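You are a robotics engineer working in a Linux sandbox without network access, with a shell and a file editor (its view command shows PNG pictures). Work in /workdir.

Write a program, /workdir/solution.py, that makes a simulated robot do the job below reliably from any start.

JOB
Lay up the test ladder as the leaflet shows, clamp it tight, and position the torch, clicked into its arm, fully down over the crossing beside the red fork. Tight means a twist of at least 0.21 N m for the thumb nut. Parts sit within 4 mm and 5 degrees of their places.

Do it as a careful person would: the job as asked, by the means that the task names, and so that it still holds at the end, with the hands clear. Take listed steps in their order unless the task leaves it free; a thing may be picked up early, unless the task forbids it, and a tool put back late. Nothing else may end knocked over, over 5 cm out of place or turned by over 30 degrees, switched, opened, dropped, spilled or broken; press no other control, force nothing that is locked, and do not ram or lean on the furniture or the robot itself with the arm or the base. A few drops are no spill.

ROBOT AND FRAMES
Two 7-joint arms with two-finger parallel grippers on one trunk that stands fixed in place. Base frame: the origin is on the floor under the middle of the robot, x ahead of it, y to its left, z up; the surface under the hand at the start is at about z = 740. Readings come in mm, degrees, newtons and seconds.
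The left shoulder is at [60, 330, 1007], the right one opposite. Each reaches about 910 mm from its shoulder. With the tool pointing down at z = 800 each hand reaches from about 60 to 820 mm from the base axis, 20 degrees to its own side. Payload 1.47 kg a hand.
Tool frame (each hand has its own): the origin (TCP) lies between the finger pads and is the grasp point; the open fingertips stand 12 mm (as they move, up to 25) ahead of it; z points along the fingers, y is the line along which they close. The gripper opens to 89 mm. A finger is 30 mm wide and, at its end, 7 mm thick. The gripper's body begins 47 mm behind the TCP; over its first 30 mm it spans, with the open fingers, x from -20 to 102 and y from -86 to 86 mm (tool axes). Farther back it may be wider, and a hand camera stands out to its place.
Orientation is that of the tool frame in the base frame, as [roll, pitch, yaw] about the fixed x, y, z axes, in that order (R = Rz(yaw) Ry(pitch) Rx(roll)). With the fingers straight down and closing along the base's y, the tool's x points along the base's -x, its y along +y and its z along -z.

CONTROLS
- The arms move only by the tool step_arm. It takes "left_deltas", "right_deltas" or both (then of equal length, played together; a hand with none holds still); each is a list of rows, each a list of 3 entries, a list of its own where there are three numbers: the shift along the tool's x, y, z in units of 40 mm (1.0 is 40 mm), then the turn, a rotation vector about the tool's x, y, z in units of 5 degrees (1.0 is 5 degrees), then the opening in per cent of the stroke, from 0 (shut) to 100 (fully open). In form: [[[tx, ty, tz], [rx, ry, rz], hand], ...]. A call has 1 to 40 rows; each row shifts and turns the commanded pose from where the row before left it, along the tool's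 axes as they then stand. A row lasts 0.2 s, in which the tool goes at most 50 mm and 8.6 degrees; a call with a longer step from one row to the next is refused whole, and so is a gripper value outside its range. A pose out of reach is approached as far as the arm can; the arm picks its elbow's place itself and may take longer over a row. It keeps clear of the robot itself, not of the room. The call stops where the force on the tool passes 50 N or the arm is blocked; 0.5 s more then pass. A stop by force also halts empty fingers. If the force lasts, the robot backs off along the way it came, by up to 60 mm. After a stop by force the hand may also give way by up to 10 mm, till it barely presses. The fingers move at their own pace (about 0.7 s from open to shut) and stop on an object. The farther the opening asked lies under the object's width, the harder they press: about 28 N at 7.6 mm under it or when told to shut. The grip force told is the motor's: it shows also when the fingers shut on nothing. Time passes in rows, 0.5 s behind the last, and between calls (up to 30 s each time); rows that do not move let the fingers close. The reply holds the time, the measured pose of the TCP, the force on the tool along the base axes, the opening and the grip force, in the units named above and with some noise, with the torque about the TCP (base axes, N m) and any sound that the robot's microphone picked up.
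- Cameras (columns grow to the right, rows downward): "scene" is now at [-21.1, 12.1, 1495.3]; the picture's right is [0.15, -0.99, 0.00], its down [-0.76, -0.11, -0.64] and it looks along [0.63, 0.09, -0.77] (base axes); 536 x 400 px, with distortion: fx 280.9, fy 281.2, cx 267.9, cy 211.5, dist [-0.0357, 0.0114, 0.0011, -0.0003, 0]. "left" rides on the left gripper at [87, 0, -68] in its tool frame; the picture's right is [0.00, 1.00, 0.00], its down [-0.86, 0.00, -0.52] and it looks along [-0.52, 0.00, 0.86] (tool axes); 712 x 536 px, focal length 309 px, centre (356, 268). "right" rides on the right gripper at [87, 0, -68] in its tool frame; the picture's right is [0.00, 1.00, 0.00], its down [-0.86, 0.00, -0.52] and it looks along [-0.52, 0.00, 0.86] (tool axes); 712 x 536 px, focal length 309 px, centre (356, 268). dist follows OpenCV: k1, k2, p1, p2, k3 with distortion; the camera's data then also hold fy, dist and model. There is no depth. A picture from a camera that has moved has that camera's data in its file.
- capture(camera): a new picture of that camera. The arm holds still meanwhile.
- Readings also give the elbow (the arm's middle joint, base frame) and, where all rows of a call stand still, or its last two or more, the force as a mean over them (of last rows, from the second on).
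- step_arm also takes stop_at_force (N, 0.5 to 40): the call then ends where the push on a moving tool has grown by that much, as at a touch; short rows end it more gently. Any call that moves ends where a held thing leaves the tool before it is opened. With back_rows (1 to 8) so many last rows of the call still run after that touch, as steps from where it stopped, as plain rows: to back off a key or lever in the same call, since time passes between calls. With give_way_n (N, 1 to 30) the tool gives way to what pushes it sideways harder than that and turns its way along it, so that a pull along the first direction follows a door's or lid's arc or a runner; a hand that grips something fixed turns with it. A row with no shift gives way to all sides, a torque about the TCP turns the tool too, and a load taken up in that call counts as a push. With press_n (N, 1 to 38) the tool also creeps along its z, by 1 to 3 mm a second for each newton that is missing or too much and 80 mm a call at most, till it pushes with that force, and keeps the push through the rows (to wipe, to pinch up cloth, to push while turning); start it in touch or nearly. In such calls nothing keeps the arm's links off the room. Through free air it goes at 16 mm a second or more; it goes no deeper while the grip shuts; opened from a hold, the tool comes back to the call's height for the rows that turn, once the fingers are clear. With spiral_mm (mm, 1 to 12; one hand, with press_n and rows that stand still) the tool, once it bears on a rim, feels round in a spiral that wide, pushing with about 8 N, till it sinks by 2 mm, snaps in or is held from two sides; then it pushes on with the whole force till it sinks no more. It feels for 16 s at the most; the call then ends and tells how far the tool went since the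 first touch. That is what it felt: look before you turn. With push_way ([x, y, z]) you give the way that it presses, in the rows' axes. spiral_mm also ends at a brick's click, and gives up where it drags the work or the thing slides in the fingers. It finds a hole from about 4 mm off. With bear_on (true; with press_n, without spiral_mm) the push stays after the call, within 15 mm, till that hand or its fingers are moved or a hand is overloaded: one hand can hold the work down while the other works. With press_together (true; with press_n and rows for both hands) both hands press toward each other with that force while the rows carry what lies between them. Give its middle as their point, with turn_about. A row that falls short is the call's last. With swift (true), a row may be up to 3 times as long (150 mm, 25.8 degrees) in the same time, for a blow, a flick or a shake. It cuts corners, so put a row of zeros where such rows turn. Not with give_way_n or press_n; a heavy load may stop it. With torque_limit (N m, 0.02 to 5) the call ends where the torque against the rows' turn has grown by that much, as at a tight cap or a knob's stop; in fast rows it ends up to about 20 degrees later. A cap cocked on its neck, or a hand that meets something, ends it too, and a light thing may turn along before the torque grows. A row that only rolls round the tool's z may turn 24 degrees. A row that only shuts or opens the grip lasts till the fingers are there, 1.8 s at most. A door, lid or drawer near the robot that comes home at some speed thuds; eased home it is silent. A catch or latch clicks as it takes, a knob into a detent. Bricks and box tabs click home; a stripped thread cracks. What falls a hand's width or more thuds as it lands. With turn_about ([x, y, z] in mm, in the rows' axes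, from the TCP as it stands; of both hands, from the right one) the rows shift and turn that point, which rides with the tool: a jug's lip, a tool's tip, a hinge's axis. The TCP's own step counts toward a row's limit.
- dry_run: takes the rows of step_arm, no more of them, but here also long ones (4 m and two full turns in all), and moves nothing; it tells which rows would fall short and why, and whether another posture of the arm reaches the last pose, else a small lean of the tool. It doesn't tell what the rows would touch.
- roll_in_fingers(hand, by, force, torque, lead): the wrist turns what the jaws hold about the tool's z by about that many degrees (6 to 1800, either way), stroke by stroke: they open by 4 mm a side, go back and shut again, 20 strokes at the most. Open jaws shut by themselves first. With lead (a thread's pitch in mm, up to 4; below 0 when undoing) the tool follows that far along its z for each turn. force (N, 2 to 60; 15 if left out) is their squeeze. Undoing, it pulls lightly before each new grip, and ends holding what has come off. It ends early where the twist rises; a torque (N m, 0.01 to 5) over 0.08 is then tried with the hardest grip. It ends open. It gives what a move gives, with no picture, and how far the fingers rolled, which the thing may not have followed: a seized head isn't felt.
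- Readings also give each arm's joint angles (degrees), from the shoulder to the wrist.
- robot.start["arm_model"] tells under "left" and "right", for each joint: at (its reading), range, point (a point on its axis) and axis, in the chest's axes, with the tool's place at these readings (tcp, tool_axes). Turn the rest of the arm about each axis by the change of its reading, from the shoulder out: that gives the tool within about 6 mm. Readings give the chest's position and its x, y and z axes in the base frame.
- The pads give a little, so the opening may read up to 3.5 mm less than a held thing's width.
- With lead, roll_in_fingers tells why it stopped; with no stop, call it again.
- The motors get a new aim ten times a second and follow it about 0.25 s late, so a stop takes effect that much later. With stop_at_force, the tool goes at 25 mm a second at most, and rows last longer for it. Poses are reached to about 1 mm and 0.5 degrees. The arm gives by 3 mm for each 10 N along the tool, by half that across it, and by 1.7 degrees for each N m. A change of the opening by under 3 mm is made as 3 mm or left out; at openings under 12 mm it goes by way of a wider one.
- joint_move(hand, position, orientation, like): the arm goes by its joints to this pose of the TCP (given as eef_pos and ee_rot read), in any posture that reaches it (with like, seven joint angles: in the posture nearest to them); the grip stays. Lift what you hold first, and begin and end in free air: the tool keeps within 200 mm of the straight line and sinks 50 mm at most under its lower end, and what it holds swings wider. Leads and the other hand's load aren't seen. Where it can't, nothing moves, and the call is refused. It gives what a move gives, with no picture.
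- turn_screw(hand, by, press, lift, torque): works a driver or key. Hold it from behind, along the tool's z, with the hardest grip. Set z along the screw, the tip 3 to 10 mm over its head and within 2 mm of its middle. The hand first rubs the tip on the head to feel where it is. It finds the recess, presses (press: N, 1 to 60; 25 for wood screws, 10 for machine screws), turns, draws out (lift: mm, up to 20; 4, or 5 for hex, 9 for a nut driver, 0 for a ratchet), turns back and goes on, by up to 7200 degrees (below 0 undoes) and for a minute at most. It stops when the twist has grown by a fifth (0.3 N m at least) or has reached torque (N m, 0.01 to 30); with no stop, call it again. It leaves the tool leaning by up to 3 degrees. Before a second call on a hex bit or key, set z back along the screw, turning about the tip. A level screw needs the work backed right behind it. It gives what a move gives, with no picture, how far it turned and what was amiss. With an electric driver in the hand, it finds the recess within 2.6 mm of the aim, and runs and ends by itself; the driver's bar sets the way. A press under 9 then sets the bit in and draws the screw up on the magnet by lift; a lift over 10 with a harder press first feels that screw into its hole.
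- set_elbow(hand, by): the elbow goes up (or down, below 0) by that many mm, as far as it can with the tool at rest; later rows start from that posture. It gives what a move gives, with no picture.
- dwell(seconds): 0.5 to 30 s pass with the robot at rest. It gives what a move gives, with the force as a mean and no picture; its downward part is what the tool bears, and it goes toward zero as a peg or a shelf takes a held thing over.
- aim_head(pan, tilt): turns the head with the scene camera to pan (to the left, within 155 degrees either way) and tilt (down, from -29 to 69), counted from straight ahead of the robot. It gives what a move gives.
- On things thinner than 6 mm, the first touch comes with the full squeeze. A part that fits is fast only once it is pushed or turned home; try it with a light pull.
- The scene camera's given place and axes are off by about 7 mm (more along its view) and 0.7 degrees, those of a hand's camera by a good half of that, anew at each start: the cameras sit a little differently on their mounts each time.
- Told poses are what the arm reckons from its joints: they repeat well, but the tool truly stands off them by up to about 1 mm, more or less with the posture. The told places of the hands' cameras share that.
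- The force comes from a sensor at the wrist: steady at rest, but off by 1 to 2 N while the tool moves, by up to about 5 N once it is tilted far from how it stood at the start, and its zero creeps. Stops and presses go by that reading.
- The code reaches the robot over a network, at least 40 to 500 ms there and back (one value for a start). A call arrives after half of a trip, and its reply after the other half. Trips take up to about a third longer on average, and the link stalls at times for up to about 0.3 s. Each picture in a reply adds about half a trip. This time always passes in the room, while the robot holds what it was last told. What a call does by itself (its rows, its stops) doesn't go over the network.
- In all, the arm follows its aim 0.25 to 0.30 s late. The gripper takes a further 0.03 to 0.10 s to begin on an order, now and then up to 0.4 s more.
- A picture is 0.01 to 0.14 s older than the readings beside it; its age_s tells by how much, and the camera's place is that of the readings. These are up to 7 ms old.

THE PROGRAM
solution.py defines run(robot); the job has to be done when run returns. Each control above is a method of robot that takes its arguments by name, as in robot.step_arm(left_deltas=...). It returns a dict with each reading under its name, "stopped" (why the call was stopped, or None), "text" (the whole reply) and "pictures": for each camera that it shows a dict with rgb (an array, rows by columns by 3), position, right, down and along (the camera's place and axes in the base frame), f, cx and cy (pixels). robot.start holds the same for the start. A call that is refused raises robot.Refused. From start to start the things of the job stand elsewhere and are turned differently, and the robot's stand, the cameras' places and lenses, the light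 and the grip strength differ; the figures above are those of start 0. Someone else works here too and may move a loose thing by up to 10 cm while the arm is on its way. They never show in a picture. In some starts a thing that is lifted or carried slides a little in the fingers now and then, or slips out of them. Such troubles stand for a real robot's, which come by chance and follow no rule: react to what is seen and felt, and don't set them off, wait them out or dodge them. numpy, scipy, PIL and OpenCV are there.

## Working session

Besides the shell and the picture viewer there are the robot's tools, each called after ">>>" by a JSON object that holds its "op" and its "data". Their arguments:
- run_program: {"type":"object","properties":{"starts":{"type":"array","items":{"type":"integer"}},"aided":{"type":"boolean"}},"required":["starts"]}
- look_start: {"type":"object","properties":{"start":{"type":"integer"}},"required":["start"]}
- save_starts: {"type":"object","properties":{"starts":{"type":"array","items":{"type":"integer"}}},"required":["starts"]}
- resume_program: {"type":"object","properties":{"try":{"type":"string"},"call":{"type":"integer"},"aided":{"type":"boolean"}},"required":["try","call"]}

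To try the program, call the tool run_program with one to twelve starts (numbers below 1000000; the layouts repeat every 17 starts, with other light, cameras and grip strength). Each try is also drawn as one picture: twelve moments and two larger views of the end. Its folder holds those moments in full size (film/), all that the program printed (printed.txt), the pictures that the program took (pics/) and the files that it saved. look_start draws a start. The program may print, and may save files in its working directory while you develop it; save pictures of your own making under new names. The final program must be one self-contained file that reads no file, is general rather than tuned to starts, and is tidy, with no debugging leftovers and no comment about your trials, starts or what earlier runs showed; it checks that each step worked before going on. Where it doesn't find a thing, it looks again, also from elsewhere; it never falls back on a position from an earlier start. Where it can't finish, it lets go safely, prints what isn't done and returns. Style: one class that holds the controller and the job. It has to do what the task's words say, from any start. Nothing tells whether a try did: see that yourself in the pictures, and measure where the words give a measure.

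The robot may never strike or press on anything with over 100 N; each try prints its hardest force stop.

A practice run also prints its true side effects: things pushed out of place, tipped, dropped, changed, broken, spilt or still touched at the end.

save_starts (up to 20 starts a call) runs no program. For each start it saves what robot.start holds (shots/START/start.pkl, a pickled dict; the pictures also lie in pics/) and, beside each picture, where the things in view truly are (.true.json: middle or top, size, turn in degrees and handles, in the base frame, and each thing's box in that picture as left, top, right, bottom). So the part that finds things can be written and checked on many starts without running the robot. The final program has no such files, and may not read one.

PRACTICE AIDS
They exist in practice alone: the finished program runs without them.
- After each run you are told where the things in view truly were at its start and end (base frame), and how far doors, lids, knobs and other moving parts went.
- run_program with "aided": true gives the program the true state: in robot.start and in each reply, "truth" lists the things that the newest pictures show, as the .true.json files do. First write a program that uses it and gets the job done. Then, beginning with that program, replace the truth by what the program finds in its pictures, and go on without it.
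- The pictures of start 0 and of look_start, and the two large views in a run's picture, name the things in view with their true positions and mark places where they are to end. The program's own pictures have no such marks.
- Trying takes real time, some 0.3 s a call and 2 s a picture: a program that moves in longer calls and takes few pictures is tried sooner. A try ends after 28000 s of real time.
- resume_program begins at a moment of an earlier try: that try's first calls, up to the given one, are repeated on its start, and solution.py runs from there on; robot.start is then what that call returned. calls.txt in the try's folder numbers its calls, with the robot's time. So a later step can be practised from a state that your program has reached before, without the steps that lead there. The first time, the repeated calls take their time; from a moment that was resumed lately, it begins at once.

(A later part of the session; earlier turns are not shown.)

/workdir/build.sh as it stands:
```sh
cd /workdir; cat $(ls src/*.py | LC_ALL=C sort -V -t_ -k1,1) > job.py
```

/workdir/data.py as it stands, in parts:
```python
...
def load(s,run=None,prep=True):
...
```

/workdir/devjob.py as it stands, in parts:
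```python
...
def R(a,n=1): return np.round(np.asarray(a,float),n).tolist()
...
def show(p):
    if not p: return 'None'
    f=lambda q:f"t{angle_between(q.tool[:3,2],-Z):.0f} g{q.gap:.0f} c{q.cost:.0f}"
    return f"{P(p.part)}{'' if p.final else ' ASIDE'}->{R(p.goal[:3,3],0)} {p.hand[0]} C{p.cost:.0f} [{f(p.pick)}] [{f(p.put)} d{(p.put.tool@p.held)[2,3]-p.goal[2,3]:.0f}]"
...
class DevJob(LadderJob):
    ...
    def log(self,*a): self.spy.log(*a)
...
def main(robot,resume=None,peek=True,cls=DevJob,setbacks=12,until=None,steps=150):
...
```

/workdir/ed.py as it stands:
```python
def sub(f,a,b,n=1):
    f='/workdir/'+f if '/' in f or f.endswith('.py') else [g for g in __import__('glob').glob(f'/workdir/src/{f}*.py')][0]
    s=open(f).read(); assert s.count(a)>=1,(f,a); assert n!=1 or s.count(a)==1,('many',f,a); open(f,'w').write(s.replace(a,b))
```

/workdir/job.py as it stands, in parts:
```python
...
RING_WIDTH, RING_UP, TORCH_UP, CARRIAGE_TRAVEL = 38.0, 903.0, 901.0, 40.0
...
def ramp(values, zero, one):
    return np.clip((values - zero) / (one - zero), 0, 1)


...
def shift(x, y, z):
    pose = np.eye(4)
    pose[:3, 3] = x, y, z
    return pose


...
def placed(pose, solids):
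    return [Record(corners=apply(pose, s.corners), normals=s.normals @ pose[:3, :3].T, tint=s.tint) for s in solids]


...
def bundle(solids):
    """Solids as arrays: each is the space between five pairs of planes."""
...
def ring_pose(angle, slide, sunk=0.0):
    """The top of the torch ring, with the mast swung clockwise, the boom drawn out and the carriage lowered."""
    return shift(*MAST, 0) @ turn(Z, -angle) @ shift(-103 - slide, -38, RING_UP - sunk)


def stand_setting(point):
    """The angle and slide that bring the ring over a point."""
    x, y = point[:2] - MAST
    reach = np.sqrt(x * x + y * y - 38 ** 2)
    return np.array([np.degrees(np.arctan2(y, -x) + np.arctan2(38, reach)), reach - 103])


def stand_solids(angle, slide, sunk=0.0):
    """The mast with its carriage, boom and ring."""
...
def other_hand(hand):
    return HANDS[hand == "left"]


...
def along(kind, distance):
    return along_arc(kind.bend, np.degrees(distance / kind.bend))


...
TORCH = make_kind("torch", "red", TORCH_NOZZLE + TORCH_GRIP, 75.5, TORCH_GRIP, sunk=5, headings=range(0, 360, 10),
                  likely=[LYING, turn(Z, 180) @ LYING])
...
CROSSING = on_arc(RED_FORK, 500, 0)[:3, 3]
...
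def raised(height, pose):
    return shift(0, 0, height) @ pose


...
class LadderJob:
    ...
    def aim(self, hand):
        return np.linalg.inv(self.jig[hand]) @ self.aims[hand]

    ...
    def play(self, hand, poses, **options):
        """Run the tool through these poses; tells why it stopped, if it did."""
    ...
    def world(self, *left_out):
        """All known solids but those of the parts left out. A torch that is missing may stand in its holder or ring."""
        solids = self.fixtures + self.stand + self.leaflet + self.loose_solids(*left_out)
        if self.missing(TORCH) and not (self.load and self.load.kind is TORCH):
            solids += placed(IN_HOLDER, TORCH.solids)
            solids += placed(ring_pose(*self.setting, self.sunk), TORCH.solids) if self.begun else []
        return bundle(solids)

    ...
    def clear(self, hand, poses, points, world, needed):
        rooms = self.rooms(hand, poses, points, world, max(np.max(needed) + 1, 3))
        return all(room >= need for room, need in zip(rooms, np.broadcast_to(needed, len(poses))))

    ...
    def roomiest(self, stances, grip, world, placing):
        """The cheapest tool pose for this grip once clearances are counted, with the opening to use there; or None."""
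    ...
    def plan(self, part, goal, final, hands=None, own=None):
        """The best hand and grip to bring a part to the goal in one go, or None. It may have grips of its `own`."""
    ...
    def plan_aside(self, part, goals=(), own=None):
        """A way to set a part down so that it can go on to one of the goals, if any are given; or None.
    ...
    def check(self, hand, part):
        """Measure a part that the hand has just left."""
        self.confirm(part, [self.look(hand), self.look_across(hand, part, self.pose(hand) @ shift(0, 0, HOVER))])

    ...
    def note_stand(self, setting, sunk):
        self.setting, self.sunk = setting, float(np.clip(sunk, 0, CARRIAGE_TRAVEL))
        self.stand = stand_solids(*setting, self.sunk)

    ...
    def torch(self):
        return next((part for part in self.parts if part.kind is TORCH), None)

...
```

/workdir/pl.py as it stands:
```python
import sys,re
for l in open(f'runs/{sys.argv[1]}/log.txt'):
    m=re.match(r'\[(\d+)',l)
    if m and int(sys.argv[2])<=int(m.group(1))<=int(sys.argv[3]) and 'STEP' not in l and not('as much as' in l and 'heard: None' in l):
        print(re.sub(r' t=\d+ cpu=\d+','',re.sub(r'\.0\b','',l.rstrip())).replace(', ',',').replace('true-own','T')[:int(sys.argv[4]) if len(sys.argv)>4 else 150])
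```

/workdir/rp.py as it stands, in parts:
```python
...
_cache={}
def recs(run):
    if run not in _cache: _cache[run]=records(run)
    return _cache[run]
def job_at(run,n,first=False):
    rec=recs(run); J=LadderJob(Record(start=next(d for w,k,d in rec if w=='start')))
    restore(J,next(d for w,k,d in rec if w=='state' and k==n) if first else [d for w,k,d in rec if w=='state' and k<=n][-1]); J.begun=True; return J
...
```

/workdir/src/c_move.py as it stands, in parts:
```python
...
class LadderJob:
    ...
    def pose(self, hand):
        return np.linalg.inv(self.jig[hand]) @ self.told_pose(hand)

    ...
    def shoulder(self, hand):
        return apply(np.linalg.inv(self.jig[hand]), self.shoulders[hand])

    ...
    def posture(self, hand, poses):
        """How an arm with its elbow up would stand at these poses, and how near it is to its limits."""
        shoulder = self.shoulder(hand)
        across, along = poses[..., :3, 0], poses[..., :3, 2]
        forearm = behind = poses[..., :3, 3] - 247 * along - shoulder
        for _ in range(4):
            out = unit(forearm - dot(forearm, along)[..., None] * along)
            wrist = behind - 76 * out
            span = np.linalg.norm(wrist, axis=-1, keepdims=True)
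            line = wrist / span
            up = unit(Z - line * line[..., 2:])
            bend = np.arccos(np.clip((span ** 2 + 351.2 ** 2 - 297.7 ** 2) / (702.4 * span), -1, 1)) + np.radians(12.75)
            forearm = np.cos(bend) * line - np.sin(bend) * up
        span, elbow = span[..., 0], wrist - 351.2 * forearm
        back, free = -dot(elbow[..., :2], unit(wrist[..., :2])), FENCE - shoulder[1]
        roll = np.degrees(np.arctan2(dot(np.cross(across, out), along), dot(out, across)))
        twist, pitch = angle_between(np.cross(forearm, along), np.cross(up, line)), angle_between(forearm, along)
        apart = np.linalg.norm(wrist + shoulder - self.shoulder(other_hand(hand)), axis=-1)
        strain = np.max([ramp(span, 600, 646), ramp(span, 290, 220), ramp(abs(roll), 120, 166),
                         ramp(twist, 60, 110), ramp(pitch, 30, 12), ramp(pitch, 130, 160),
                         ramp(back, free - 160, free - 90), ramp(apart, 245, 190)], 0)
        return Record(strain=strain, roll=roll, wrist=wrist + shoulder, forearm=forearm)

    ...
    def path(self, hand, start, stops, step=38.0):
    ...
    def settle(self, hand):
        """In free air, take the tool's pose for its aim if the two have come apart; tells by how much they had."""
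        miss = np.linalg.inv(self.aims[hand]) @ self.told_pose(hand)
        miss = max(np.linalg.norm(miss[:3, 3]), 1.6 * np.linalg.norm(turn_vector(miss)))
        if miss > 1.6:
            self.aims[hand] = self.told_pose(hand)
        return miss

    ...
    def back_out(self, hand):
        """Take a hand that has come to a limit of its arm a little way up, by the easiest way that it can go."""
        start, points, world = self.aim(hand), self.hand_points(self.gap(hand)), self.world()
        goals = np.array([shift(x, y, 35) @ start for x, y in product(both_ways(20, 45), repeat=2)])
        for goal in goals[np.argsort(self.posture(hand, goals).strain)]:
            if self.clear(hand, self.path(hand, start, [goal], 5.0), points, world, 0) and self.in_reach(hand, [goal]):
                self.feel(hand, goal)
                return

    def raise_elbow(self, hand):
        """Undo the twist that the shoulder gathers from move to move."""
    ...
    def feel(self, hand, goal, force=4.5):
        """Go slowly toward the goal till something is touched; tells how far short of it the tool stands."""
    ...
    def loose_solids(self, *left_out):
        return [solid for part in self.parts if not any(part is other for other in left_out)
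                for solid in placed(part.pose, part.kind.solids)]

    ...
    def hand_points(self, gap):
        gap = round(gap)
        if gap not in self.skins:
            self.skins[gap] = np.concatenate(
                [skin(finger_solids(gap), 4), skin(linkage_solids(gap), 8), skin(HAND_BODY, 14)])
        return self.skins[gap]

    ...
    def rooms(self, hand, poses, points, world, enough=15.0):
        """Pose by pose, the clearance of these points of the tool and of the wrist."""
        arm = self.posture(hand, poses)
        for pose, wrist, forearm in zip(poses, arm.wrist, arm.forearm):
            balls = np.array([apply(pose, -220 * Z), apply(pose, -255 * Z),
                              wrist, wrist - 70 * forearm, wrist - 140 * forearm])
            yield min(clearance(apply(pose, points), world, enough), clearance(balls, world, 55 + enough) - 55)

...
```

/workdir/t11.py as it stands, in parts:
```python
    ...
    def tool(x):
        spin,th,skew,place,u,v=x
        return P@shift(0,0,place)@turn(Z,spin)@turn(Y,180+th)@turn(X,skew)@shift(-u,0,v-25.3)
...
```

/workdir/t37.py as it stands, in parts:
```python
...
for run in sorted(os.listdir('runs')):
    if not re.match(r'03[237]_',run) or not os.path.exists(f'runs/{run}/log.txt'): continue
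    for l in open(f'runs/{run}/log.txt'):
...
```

```bash
cd /workdir; grep -E "^(65[0-9]|66[0-9]) " runs/037_start135/trace.txt | grep -E "left" | tail -3 | cut -c1-250; grep -E "^6(8[2-9]|9[0-2]) " runs/039_start135/trace.txt | cut -c1-260; python3 - <<'E'
from rp import *
J=job_at('037_start135',681,1); print(J.parked,{k:v for k,v in J.readings.items() if 'elbow' in k or 'pos' in k or 'joint' in k})
E
```

```text
682 t=1085.0 step_arm {'right_deltas': 26} [368.1, 171.5, 833.5] [-179.9, -62.3, -6.0] [-2.2, 2.7, 0.6] 38.4 [55.7, 37.5, 25.5, 106.8, -87.5, 75.8, 138.4] [162.6, -139.0, 1211.1] [('right hand out of reach, approached as far as the arm can', 'row 1 (row 1: the
683 dry_run {'right_deltas': 2} right hand would fall short: row 1, 2 (row 1: the arm would meet the other arm; short by 20.0 mm and 0.0 degrees; no clear posture reaches the last pose from here; it does with the tool turned by [7.0, -1.0, 13.0] degrees about 
684 dry_run {'right_deltas': 2} right hand would fall short: row 1, 2 (row 1: the arm would meet the other arm; short by 20.0 mm and 0.0 degrees; another posture of the arm reaches the last pose)
685 dry_run {'right_deltas': 2} every row is in reach
686 t=1086.4 step_arm {'right_deltas': 16, 'stop_at_force': 4.5} [369.2, 171.8, 834.7] [-179.9, -62.3, -6.0] [-2.3, 2.5, 0.3] 38.4 [55.6, 37.4, 25.5, 106.7, -87.4, 75.7, 138.2] [162.6, -139.0, 1211.1] [('right hand out of reach, approached as far as the arm ca
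687 t=1087.5 step_arm {'right_deltas': 26} [369.1, 171.8, 834.6] [-179.9, -62.3, -6.0] [-2.2, 2.6, 0.5] 38.4 [55.6, 37.4, 25.5, 106.7, -87.4, 75.7, 138.2] [162.6, -139.0, 1211.1] [('right hand out of reach, approached as far as the arm can', 'row 1 (row 1: the
688 dry_run {'right_deltas': 2} right hand would fall short: row 1, 2 (row 1: the arm would meet the other arm; short by 20.0 mm and 0.0 degrees; another posture of the arm reaches the last pose)
689 dry_run {'right_deltas': 2} right hand would fall short: row 1, 2 (row 1: the arm would meet the other arm; short by 20.0 mm and 0.0 degrees; no clear posture reaches the last pose from here; it does with the tool turned by [7.0, -1.0, 13.0] degrees about 
690 dry_run {'right_deltas': 2} right hand would fall short: row 1, 2 (row 1: the arm would meet the other arm; short by 22.0 mm and 0.0 degrees; no clear posture reaches the last pose from here; it does with the tool turned by [7.0, -1.0, 13.0] degrees about 
691 dry_run {'right_deltas': 2} every row is in reach
692 t=1090.8 step_arm {'right_deltas': 12, 'stop_at_force': 4.5} [388.8, 151.5, 868.7] [-179.9, -62.3, -6.0] [-2.3, 2.6, 0.5] 38.4 [52.0, 30.6, 25.5, 111.1, -86.5, 72.8, 135.3] [159.1, -165.9, 1234.8] [("right joints allow a turn about the tool's z of", [40.0,
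{'left'} {'left_eef_pos': [279.3, 677.8, 1060.8], 'left_joint angles': [-28.1, -14.9, -25.9, 115.3, -6.6, 78.2, -73.9], 'left_elbow': [22.9, 335.9, 1302.1], 'right_eef_pos': [368.3, 171.3, 833.6], 'right_joint angles': [55.7, 37.5, 25.5, 106.8, -87.5, 75.8, 138.4], 'right_elbow': [163.2, -139.0, 1211.2], "right joints allow a turn about the tool's z of": [30.0, -310.0], 'chest position': [-0.0, -0.2, 1007.2]}
```

```bash
cd /workdir; cat > fx7.py <<'E'
from ed import sub
sub('c_','''        apart = np.linalg.norm(wrist + shoulder - self.shoulder(other_hand(hand)), axis=-1)
''','')
sub('c_',', ramp(apart, 245, 190)]',']')
sub('c_','''                self.feel(hand, goal)
                return
''','''                self.feel(hand, goal)
                if self.settle(hand) < 8:
                    return
''')
E
python3 fx7.py; sh build.sh; python3 pl.py 037_start125 600 704 140 | grep -n -E "PLAN|took|confirm torch" | tail -4;  python3 - <<'E'
from rp import *
print([k for w,k,d in recs('037_start125') if w=='state' and k>600])
print([k for w,k,d in recs('037_start105') if w=='state' and 560<k<640])
E
```

```text
19:[670] PLAN torch[-94,-544,759]z[1,-0,-0.06]->[20,-95,903] r C40 [t40 g44 c9] [t54 g44 c18 d0]
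20:[677] confirm torch[-94,-545,759]z[1,-0,-0.07] sc 0.64 moved 0.4 [674,677]
21:[682] took torch[-94,-545,759]z[1,-0,-0.07]->[20,-95,903] r C32 [t40 g44 c8] [t54 g44 c19 d0] gap 28.8
[613, 619, 633, 705, 707, 715, 732]
[562, 569, 569, 575, 582, 588, 609, 630]
```

```bash
cd /workdir; grep -E "^(609|633) " runs/037_start105/calls.txt runs/037_start125/calls.txt; cat > solution.py <<'E'
import sys; sys.path.insert(0,'/workdir')
import devjob
from devjob import *
class Doubt(DevJob):
    done=False
    def step(self):
        if not self.done:
            self.done=True; bar=next(p for p in self.parts if p.kind is SHORT_BAR); self.check('left',bar)
        super().step()
def run(robot):
    if robot.start['time']<1200: devjob.main(robot, peek=False, resume=('037_start105',609), cls=Doubt, until='short bar')
    else: devjob.main(robot, peek=False, resume=('037_start125',633))
E
```

```text
runs/037_start105/calls.txt:609 946.1 s capture
runs/037_start105/calls.txt:633 982.7 s capture
runs/037_start125/calls.txt:609 1401.3 s step_arm
runs/037_start125/calls.txt:633 1602.8 s capture
```

>>> {"op": "resume_program", "data": {"try": "037_start125", "call": 633, "aided": true}}

```text
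start 125: the program ran to its end; ended at 1882 s after 144 calls; force stops 1, the hardest at 50 N; side effects: none; picture: runs/040_start125/film.png
truly, at the start (base frame, mm): locating pin middle [719.0, 369.0, 763.0], turned -41.0 degrees; locating pin middle [655.0, 10.0, 758.0], turned -22.0 degrees; locating pin middle [648.0, 335.0, 763.0], turned 81.0 degrees; locating pin middle [500.0, 426.0, 747.0], turned 2.0 degrees; long curved bar middle [540.0, 565.0, 759.0], turned 0.0 degrees; short curved bar middle [540.0, 508.0, 759.0], turned 0.0 degrees; ladder rung middle [373.0, -135.0, 752.0], turned 4.0 degrees; ladder rung middle [406.0, -216.0, 756.0], turned -1.0 degrees; ladder rung middle [460.0, -219.0, 756.0], turned 4.0 degrees; ladder rung middle [498.0, -129.0, 751.0], turned 1.0 degrees; ladder rung middle [531.0, -243.0, 756.0], turned -3.0 degrees; ladder rung middle [580.0, -247.0, 756.0], turned -1.0 degrees; ladder rung middle [723.0, -210.0, 744.0], turned -5.0 degrees; clamp strap middle [540.0, 446.0, 757.0], turned 0.0 degrees; thumb nut middle [542.0, 45.0, 768.0], turned 73.0 degrees; thumb nut middle [426.0, 191.0, 768.0], turned 166.0 degrees
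truly, at the end (base frame, mm): locating pin middle [486.0, 280.0, 767.0], turned -75.0 degrees; locating pin middle [544.0, 64.0, 767.0], turned -15.0 degrees; locating pin middle [545.0, 295.0, 767.0], turned 152.0 degrees; locating pin middle [486.0, 79.0, 767.0], turned -127.0 degrees; long curved bar middle [558.0, 179.0, 767.0], turned -90.0 degrees; short curved bar middle [471.0, 179.0, 767.0], turned -90.0 degrees; ladder rung middle [521.0, 267.0, 778.0], turned 101.0 degrees; ladder rung middle [528.0, 180.0, 778.0], turned 90.0 degrees; ladder rung middle [525.0, 223.0, 778.0], turned 96.0 degrees; ladder rung middle [509.0, 309.0, 778.0], turned -50.0 degrees; ladder rung middle [526.0, 137.0, 778.0], turned 84.0 degrees; ladder rung middle [520.0, 93.0, 778.0], turned 79.0 degrees; ladder rung middle [508.0, 51.0, 778.0], turned 74.0 degrees; clamp strap middle [513.0, 180.0, 787.0], turned -90.0 degrees; thumb nut middle [498.0, 17.0, 800.0], turned 70.0 degrees; thumb nut middle [498.0, 343.0, 800.0], turned 166.0 degrees
Setback: the right hand was stopped: stopped in row 5 (right hand): the force on the tool passed its limit at 50 N (the readings are from after the stop); the commanded pose is now the measured one
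The job is done.
```

```bash
cd /workdir; python3 pl.py 040_start125 670 800 190 | head -50; n=$(grep -n "passed its limit" runs/040_start125/trace.txt | head -1 | cut -d: -f1); sed -n "$((n-5)),$((n+3))p" runs/040_start125/trace.txt | cut -c1-200
```

```text
[674]    step_arm stopped: stopped in row 15 (right hand): the force on the tool changed by as much as was asked; the commanded pose now lies on the row's line,as far along as the tool got h
[675]    step_arm stopped: stopped in row 5 (right hand): the force on the tool passed its limit at 50 N (the readings are from after the stop); the commanded pose is now the measured one he
[675] SETBACK the right hand was stopped: stopped in row 5 (right hand): the force on the tool passed its limit at 50 N (the readings are from after the stop); the commanded pose is now the 
[677] felt short 45.2 at [28,-114,895] F [0.9,0.5,-1.7]
[680] felt short 34.4 at [27,-122,904] F [-0.7,1.8,0.6]
[684] lose torch[23,-98,860]z[-0.01,0.01,1]
[684] NOT CONFIRMED torch[23,-98,860]z[-0.01,0.01,1] sc 0.67 moved 4.2 [681,684]
[693] detect 2 views: missing {'torch': 1}
[699] detect 4 views: missing {'torch': 1}
[711] detect 4 views: missing {'torch': 1}
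[761] detect 16 views: torch[-7,-107,865]z[0,0,1]0.78 missing {}
[761] DRAG from [79.5,59.9] [89.2,62.2] 2
[769] felt short 69.1 at [20,-96,931] F [0.8,-0.7,-0.1]
[770] steered [20.5,-96.4,930.7] -> [19.6,-95.9,930.6] goal [19.6,-95.4] aim [19.8,-95.6,930.7] [2.6,-3.4,-0.8]
[776] confirm torch[20,-95,861]z[0,0,1] sc 0.95 moved 1 [773,776]
[776] dragged [89.3,61.2]
[777] END ['torch[20,-95,861]z[0,0,1]']
670 dry_run {'right_deltas': 30} every row is in reach
671 t=1682.6 step_arm {'right_deltas': 31} [568.1, 66.2, 1024.6] [179.9, -53.9, 105.8] [-0.3, 0.3, -2.7] 28.8 [20.3, 27.0, 2.0, 85.4, 56.6, 71.8, -104.9] [228.2, -265.8, 1244.0] [("right joints allow 
672 t=1685.4 step_arm {'right_deltas': 22, 'stop_at_force': 4.5} [568.4, 67.2, 1001.9] [179.8, -53.8, 105.9] [0.2, 0.4, -2.4] 28.8 [22.2, 28.2, -0.2, 86.8, 58.3, 70.7, -107.5] [230.9, -260.2, 1240.0] 
673 t=1692.8 step_arm {'right_deltas': 32, 'stop_at_force': 4.5} [569.1, 65.4, 938.8] [179.7, -54.4, 106.5] [-0.1, 0.4, -1.9] 28.8 [21.3, 32.5, 1.2, 90.0, 60.6, 67.0, -114.6] [247.2, -256.2, 1226.0] [
674 t=1696.7 step_arm {'right_deltas': 18, 'stop_at_force': 15} [569.7, 66.5, 896.0] [179.2, -53.6, 107.0] [1.2, 2.4, -3.2] 28.8 [21.2, 36.0, 2.2, 90.7, 61.1, 63.7, -118.2] [259.1, -251.1, 1213.1] [('
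675 t=1698.5 step_arm {'right_deltas': 14, 'stop_at_force': 15} [570.1, 65.9, 897.4] [179.1, -53.8, 106.4] [-0.1, 1.3, 0.9] 28.8 [21.0, 35.5, 2.3, 91.4, 61.7, 63.2, -118.3] [258.1, -252.0, 1214.9] [('
676 t=1700.2 step_arm {'right_deltas': 12, 'stop_at_force': 7} [571.2, 64.6, 896.3] [179.2, -53.2, 105.7] [0.3, -0.1, -2.5] 28.8 [21.2, 35.3, 2.2, 91.7, 61.4, 62.4, -117.7] [257.1, -252.1, 1215.9] [('
677 t=1702.1 step_arm {'right_deltas': 23, 'stop_at_force': 7} [571.0, 65.0, 896.5] [179.1, -53.4, 106.1] [0.9, 0.5, -1.7] 28.8 [20.9, 35.5, 2.4, 91.4, 61.3, 62.7, -117.9] [258.0, -252.0, 1215.1] [('s
678 t=1703.7 step_arm {'right_deltas': 2} [570.1, 65.2, 896.8] [179.1, -53.4, 106.1] [-0.3, 0.8, -0.1] 44.2 [21.0, 35.3, 2.5, 91.7, 61.4, 62.6, -117.9] [256.9, -252.0, 1215.9] [("right joints allow a 
```

```bash
cd /workdir; python3 pl.py 040_start125 660 674 190 | head; cat > t44.py <<'E'
from rp import *
J=job_at('040_start125',675,1); hand='right'; tool=J.pose(hand); print(R(tool[:3,3]),R(tool[:3,2],2),R(tool[:3,0],2),J.setting,J.sunk)
J.parts=[p for p in J.parts if p.kind is not TORCH]
for sunk in (0,40):
  st=stand_solids(*J.setting,sunk)
  for back in (0,12,28,45):
    t=raised(40-sunk,tool)@shift(0,0,-back)
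    print(sunk,back,[round(min(J.rooms(hand,t[None],J.hand_points(44 if back else 28),bundle([s]),40))) for s in st],round(min(J.rooms(hand,t[None],J.hand_points(44),bundle(J.fixtures+J.loose_solids()),40))))
E
python3 t44.py
```

```text
[664] confirm torch[-95,-544,759]z[1,-0,-0.07] sc 0.65 moved 0.4 [661,664]
[669] took torch[-95,-544,759]z[1,-0,-0.07]->[20,-96,903] r C32 [t40 g44 c8] [t54 g44 c19 d0] gap 28.8
[674]    step_arm stopped: stopped in row 15 (right hand): the force on the tool changed by as much as was asked; the commanded pose now lies on the row's line,as far along as the tool got h
[26.7, -113.4, 895.7] [-0.21, 0.78, -0.59] [-0.16, 0.57, 0.81] [89.25 61.33] 0.0
0 0 [9, 40, 4, 26, 11, 8, 40, 6] 40
0 12 [9, 40, 4, 26, 11, 15, 40, 13] 40
0 28 [10, 40, 5, 36, 13, 25, 40, 23] 40
0 45 [14, 40, 9, 40, 11, 35, 40, 33] 40
40 0 [1, 40, -1, 26, 11, 8, 40, 6] 40
40 12 [-8, 40, 0, 26, 11, 15, 40, 13] 40
40 28 [-9, 40, -1, 36, 13, 25, 40, 23] 40
40 45 [-11, 40, -2, 40, 11, 35, 40, 33] 40
```

```bash
cd /workdir; cat > fx8.py <<'E'
from ed import sub
sub('c_','''    def world(self, *left_out):
        """All known solids but those of the parts left out. A torch that is missing may stand in its holder or ring."""
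        solids = self.fixtures + self.stand + self.leaflet + self.loose_solids(*left_out)
''','''    def world(self, *left_out, sinking=False):
        """All known solids but those of the parts left out. A torch that is missing may stand in its holder or ring.

        For a hand that is `sinking` with the carriage, the mast is so much the taller.
        """
        solids = self.fixtures + self.stand + self.leaflet + self.loose_solids(*left_out)
        solids += placed(shift(0, 0, CARRIAGE_TRAVEL - self.sunk), self.stand[:3]) if sinking else []
''')
sub('g_','''        grips, grip_costs = (own or kind).grips, (own or kind).grip_costs
''','''        grips, grip_costs = (own or kind).grips, (own or kind).grip_costs
        around_goal = self.world(part, sinking=True) if final and kind is TORCH else world
''')
sub('g_','self.roomiest(puts, k, world, True)','self.roomiest(puts, k, around_goal, True)')
sub('h_','worlds.append(self.world(torch))','worlds.append(self.world(torch, sinking=bool(torch)))')
sub('h_','''        self.feel(hand, raised(-70, self.aim(hand)), 15)
        for force in (22, 28, 34):
            if not self.clicked:
                poses = self.path(hand, self.aim(hand), [raised(-20, self.aim(hand))], 0.6)
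                self.play(hand, poses, stop_at_force=force)
''','''        self.feel(hand, raised(min(0, self.sunk + 4 - CARRIAGE_TRAVEL), self.aim(hand)), 17)
        for force in (18, 26, 34):
            self.play(hand, self.path(hand, self.aim(hand), [raised(-22, self.aim(hand))], 0.6), stop_at_force=force)
            if self.clicked:
                break
''')
E
python3 fx8.py; sh build.sh; awk 'length>120' job.py; cat > t45.py <<'E'
from rp import *
import rp,re,time
for run in sorted(os.listdir('runs')):
    if not re.match(r'03[237]_',run): continue
    rp._cache.clear()
    L=[l for l in open(f'runs/{run}/log.txt') if 'PLAN torch' in l and 'ASIDE' not in l]
    if not L: continue
    n=int(L[0][1:].split()[0]); J=job_at(run,n); torch=J.torch()
    if not torch: continue
    J.note_stand(stand_setting(CROSSING),0); goal=ring_pose(*J.setting,0); t=time.time()
    p=J.plan(torch,goal,True) or J.plan_aside(torch,[goal])
    old=L[0].strip().split('] ',1)[1]; new=show(p)
    if re.findall(r't\d+',old)!=re.findall(r't\d+',new): print(run,old[-42:],'=>',new.replace('.0',''),round(time.time()-t,1))
E
python3 t45.py
```

```text
(no output)
```

```bash
cd /workdir; cat >> t45.py <<'E'
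    if p and p.final:
        w=bundle(stand_solids(*J.setting,40)[:3]); 
        r=[round(min(J.rooms(p.hand,raised(-40,p.put.tool@shift(0,0,-b))[None],J.hand_points(44),w,40))) for b in (0,20,45)]
        if min(r)<30: print(run,new[-44:],R(p.put.tool[:3,2],2),r)
E
python3 t45.py
```

```text
(no output)
```

```bash
cd /workdir; grep -h "torch" runs/037_start125/log.txt | grep -E "PLAN|took" | cut -c1-200; cat t45.py | head -8; python3 t45.py; echo rc $?
```

```text
[197 t=369 cpu=60] PLAN torch[141.0, -150.0, 838.0]z[0.0, -0.0, 1.0] ASIDE->[-92.0, -540.0, 754.0] r C116 [t54 g44 c22] [t38 g44 c9 d0]
[209 t=405 cpu=61] took torch[141.0, -151.0, 836.0]z[0.0, -0.0, 1.0] ASIDE->[-92.0, -540.0, 754.0] r C36 [t54 g44 c20] [t38 g44 c10 d0] gap 29.1
[670 t=1679 cpu=121] PLAN torch[-94.0, -544.0, 759.0]z[1.0, -0.0, -0.06]->[20.0, -95.0, 903.0] r C40 [t40 g44 c9] [t54 g44 c18 d0]
[682 t=1702 cpu=121] took torch[-94.0, -545.0, 759.0]z[1.0, -0.0, -0.07]->[20.0, -95.0, 903.0] r C32 [t40 g44 c8] [t54 g44 c19 d0] gap 28.8
from rp import *
import rp,re,time
for run in sorted(os.listdir('runs')):
    if not re.match(r'03[237]_',run): continue
    rp._cache.clear()
    L=[l for l in open(f'runs/{run}/log.txt') if 'PLAN torch' in l and 'ASIDE' not in l]
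    if not L: continue
    n=int(L[0][1:].split()[0]); J=job_at(run,n); torch=J.torch()
rc 0
```

```bash
cd /workdir; sed -i 's/if min(r)<30/if min(r)<30 or p.put.tool[2,2]>-0.8/' t45.py; python3 t45.py; grep -E "^(6[0-9][0-9]) " runs/040_start125/calls.txt | sed -n '1p;$p'
```

```text
033_start23  903.0] l C41 [t41 g44 c11] [t54 g44 c17 d0] [0.56, 0.58, -0.59] [40, 36, 33]
033_start30 , 903.0] l C35 [t39 g44 c9] [t54 g44 c21 d0] [0.69, 0.41, -0.59] [40, 40, 40]
037_start115 , 903.0] r C38 [t35 g44 c9] [t54 g44 c23 d0] [0.71, -0.39, -0.59] [40, 40, 40]
037_start125  903.0] r C32 [t40 g44 c10] [t54 g44 c17 d0] [0.71, -0.39, -0.59] [40, 40, 40]
600 1226.7 s capture
699 1749.2 s capture
```

```bash
cd /workdir
cat > solution.py <<'E'
import sys; sys.path.insert(0,'/workdir')
import devjob
from devjob import *
class Fault(DevJob):
    target=None
    def deliver(self,plan):
        if plan.final and plan.part.kind is self.target:
            self.target=None; self.log('INJECT',plan.part.kind.name)
            self.load.held=self.load.held@along(plan.part.kind,15)
        super().deliver(plan)
def run(robot):
    Fault.target=[None,SHORT_BAR,None,LONG_BAR,None,SHORT_BAR,None,STRAP][int(abs(robot.start['pictures']['scene']['position'][2])*100)%8]
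    devjob.main(robot, peek=False, cls=Fault, setbacks=16)
E
```

```text
(no output)
```

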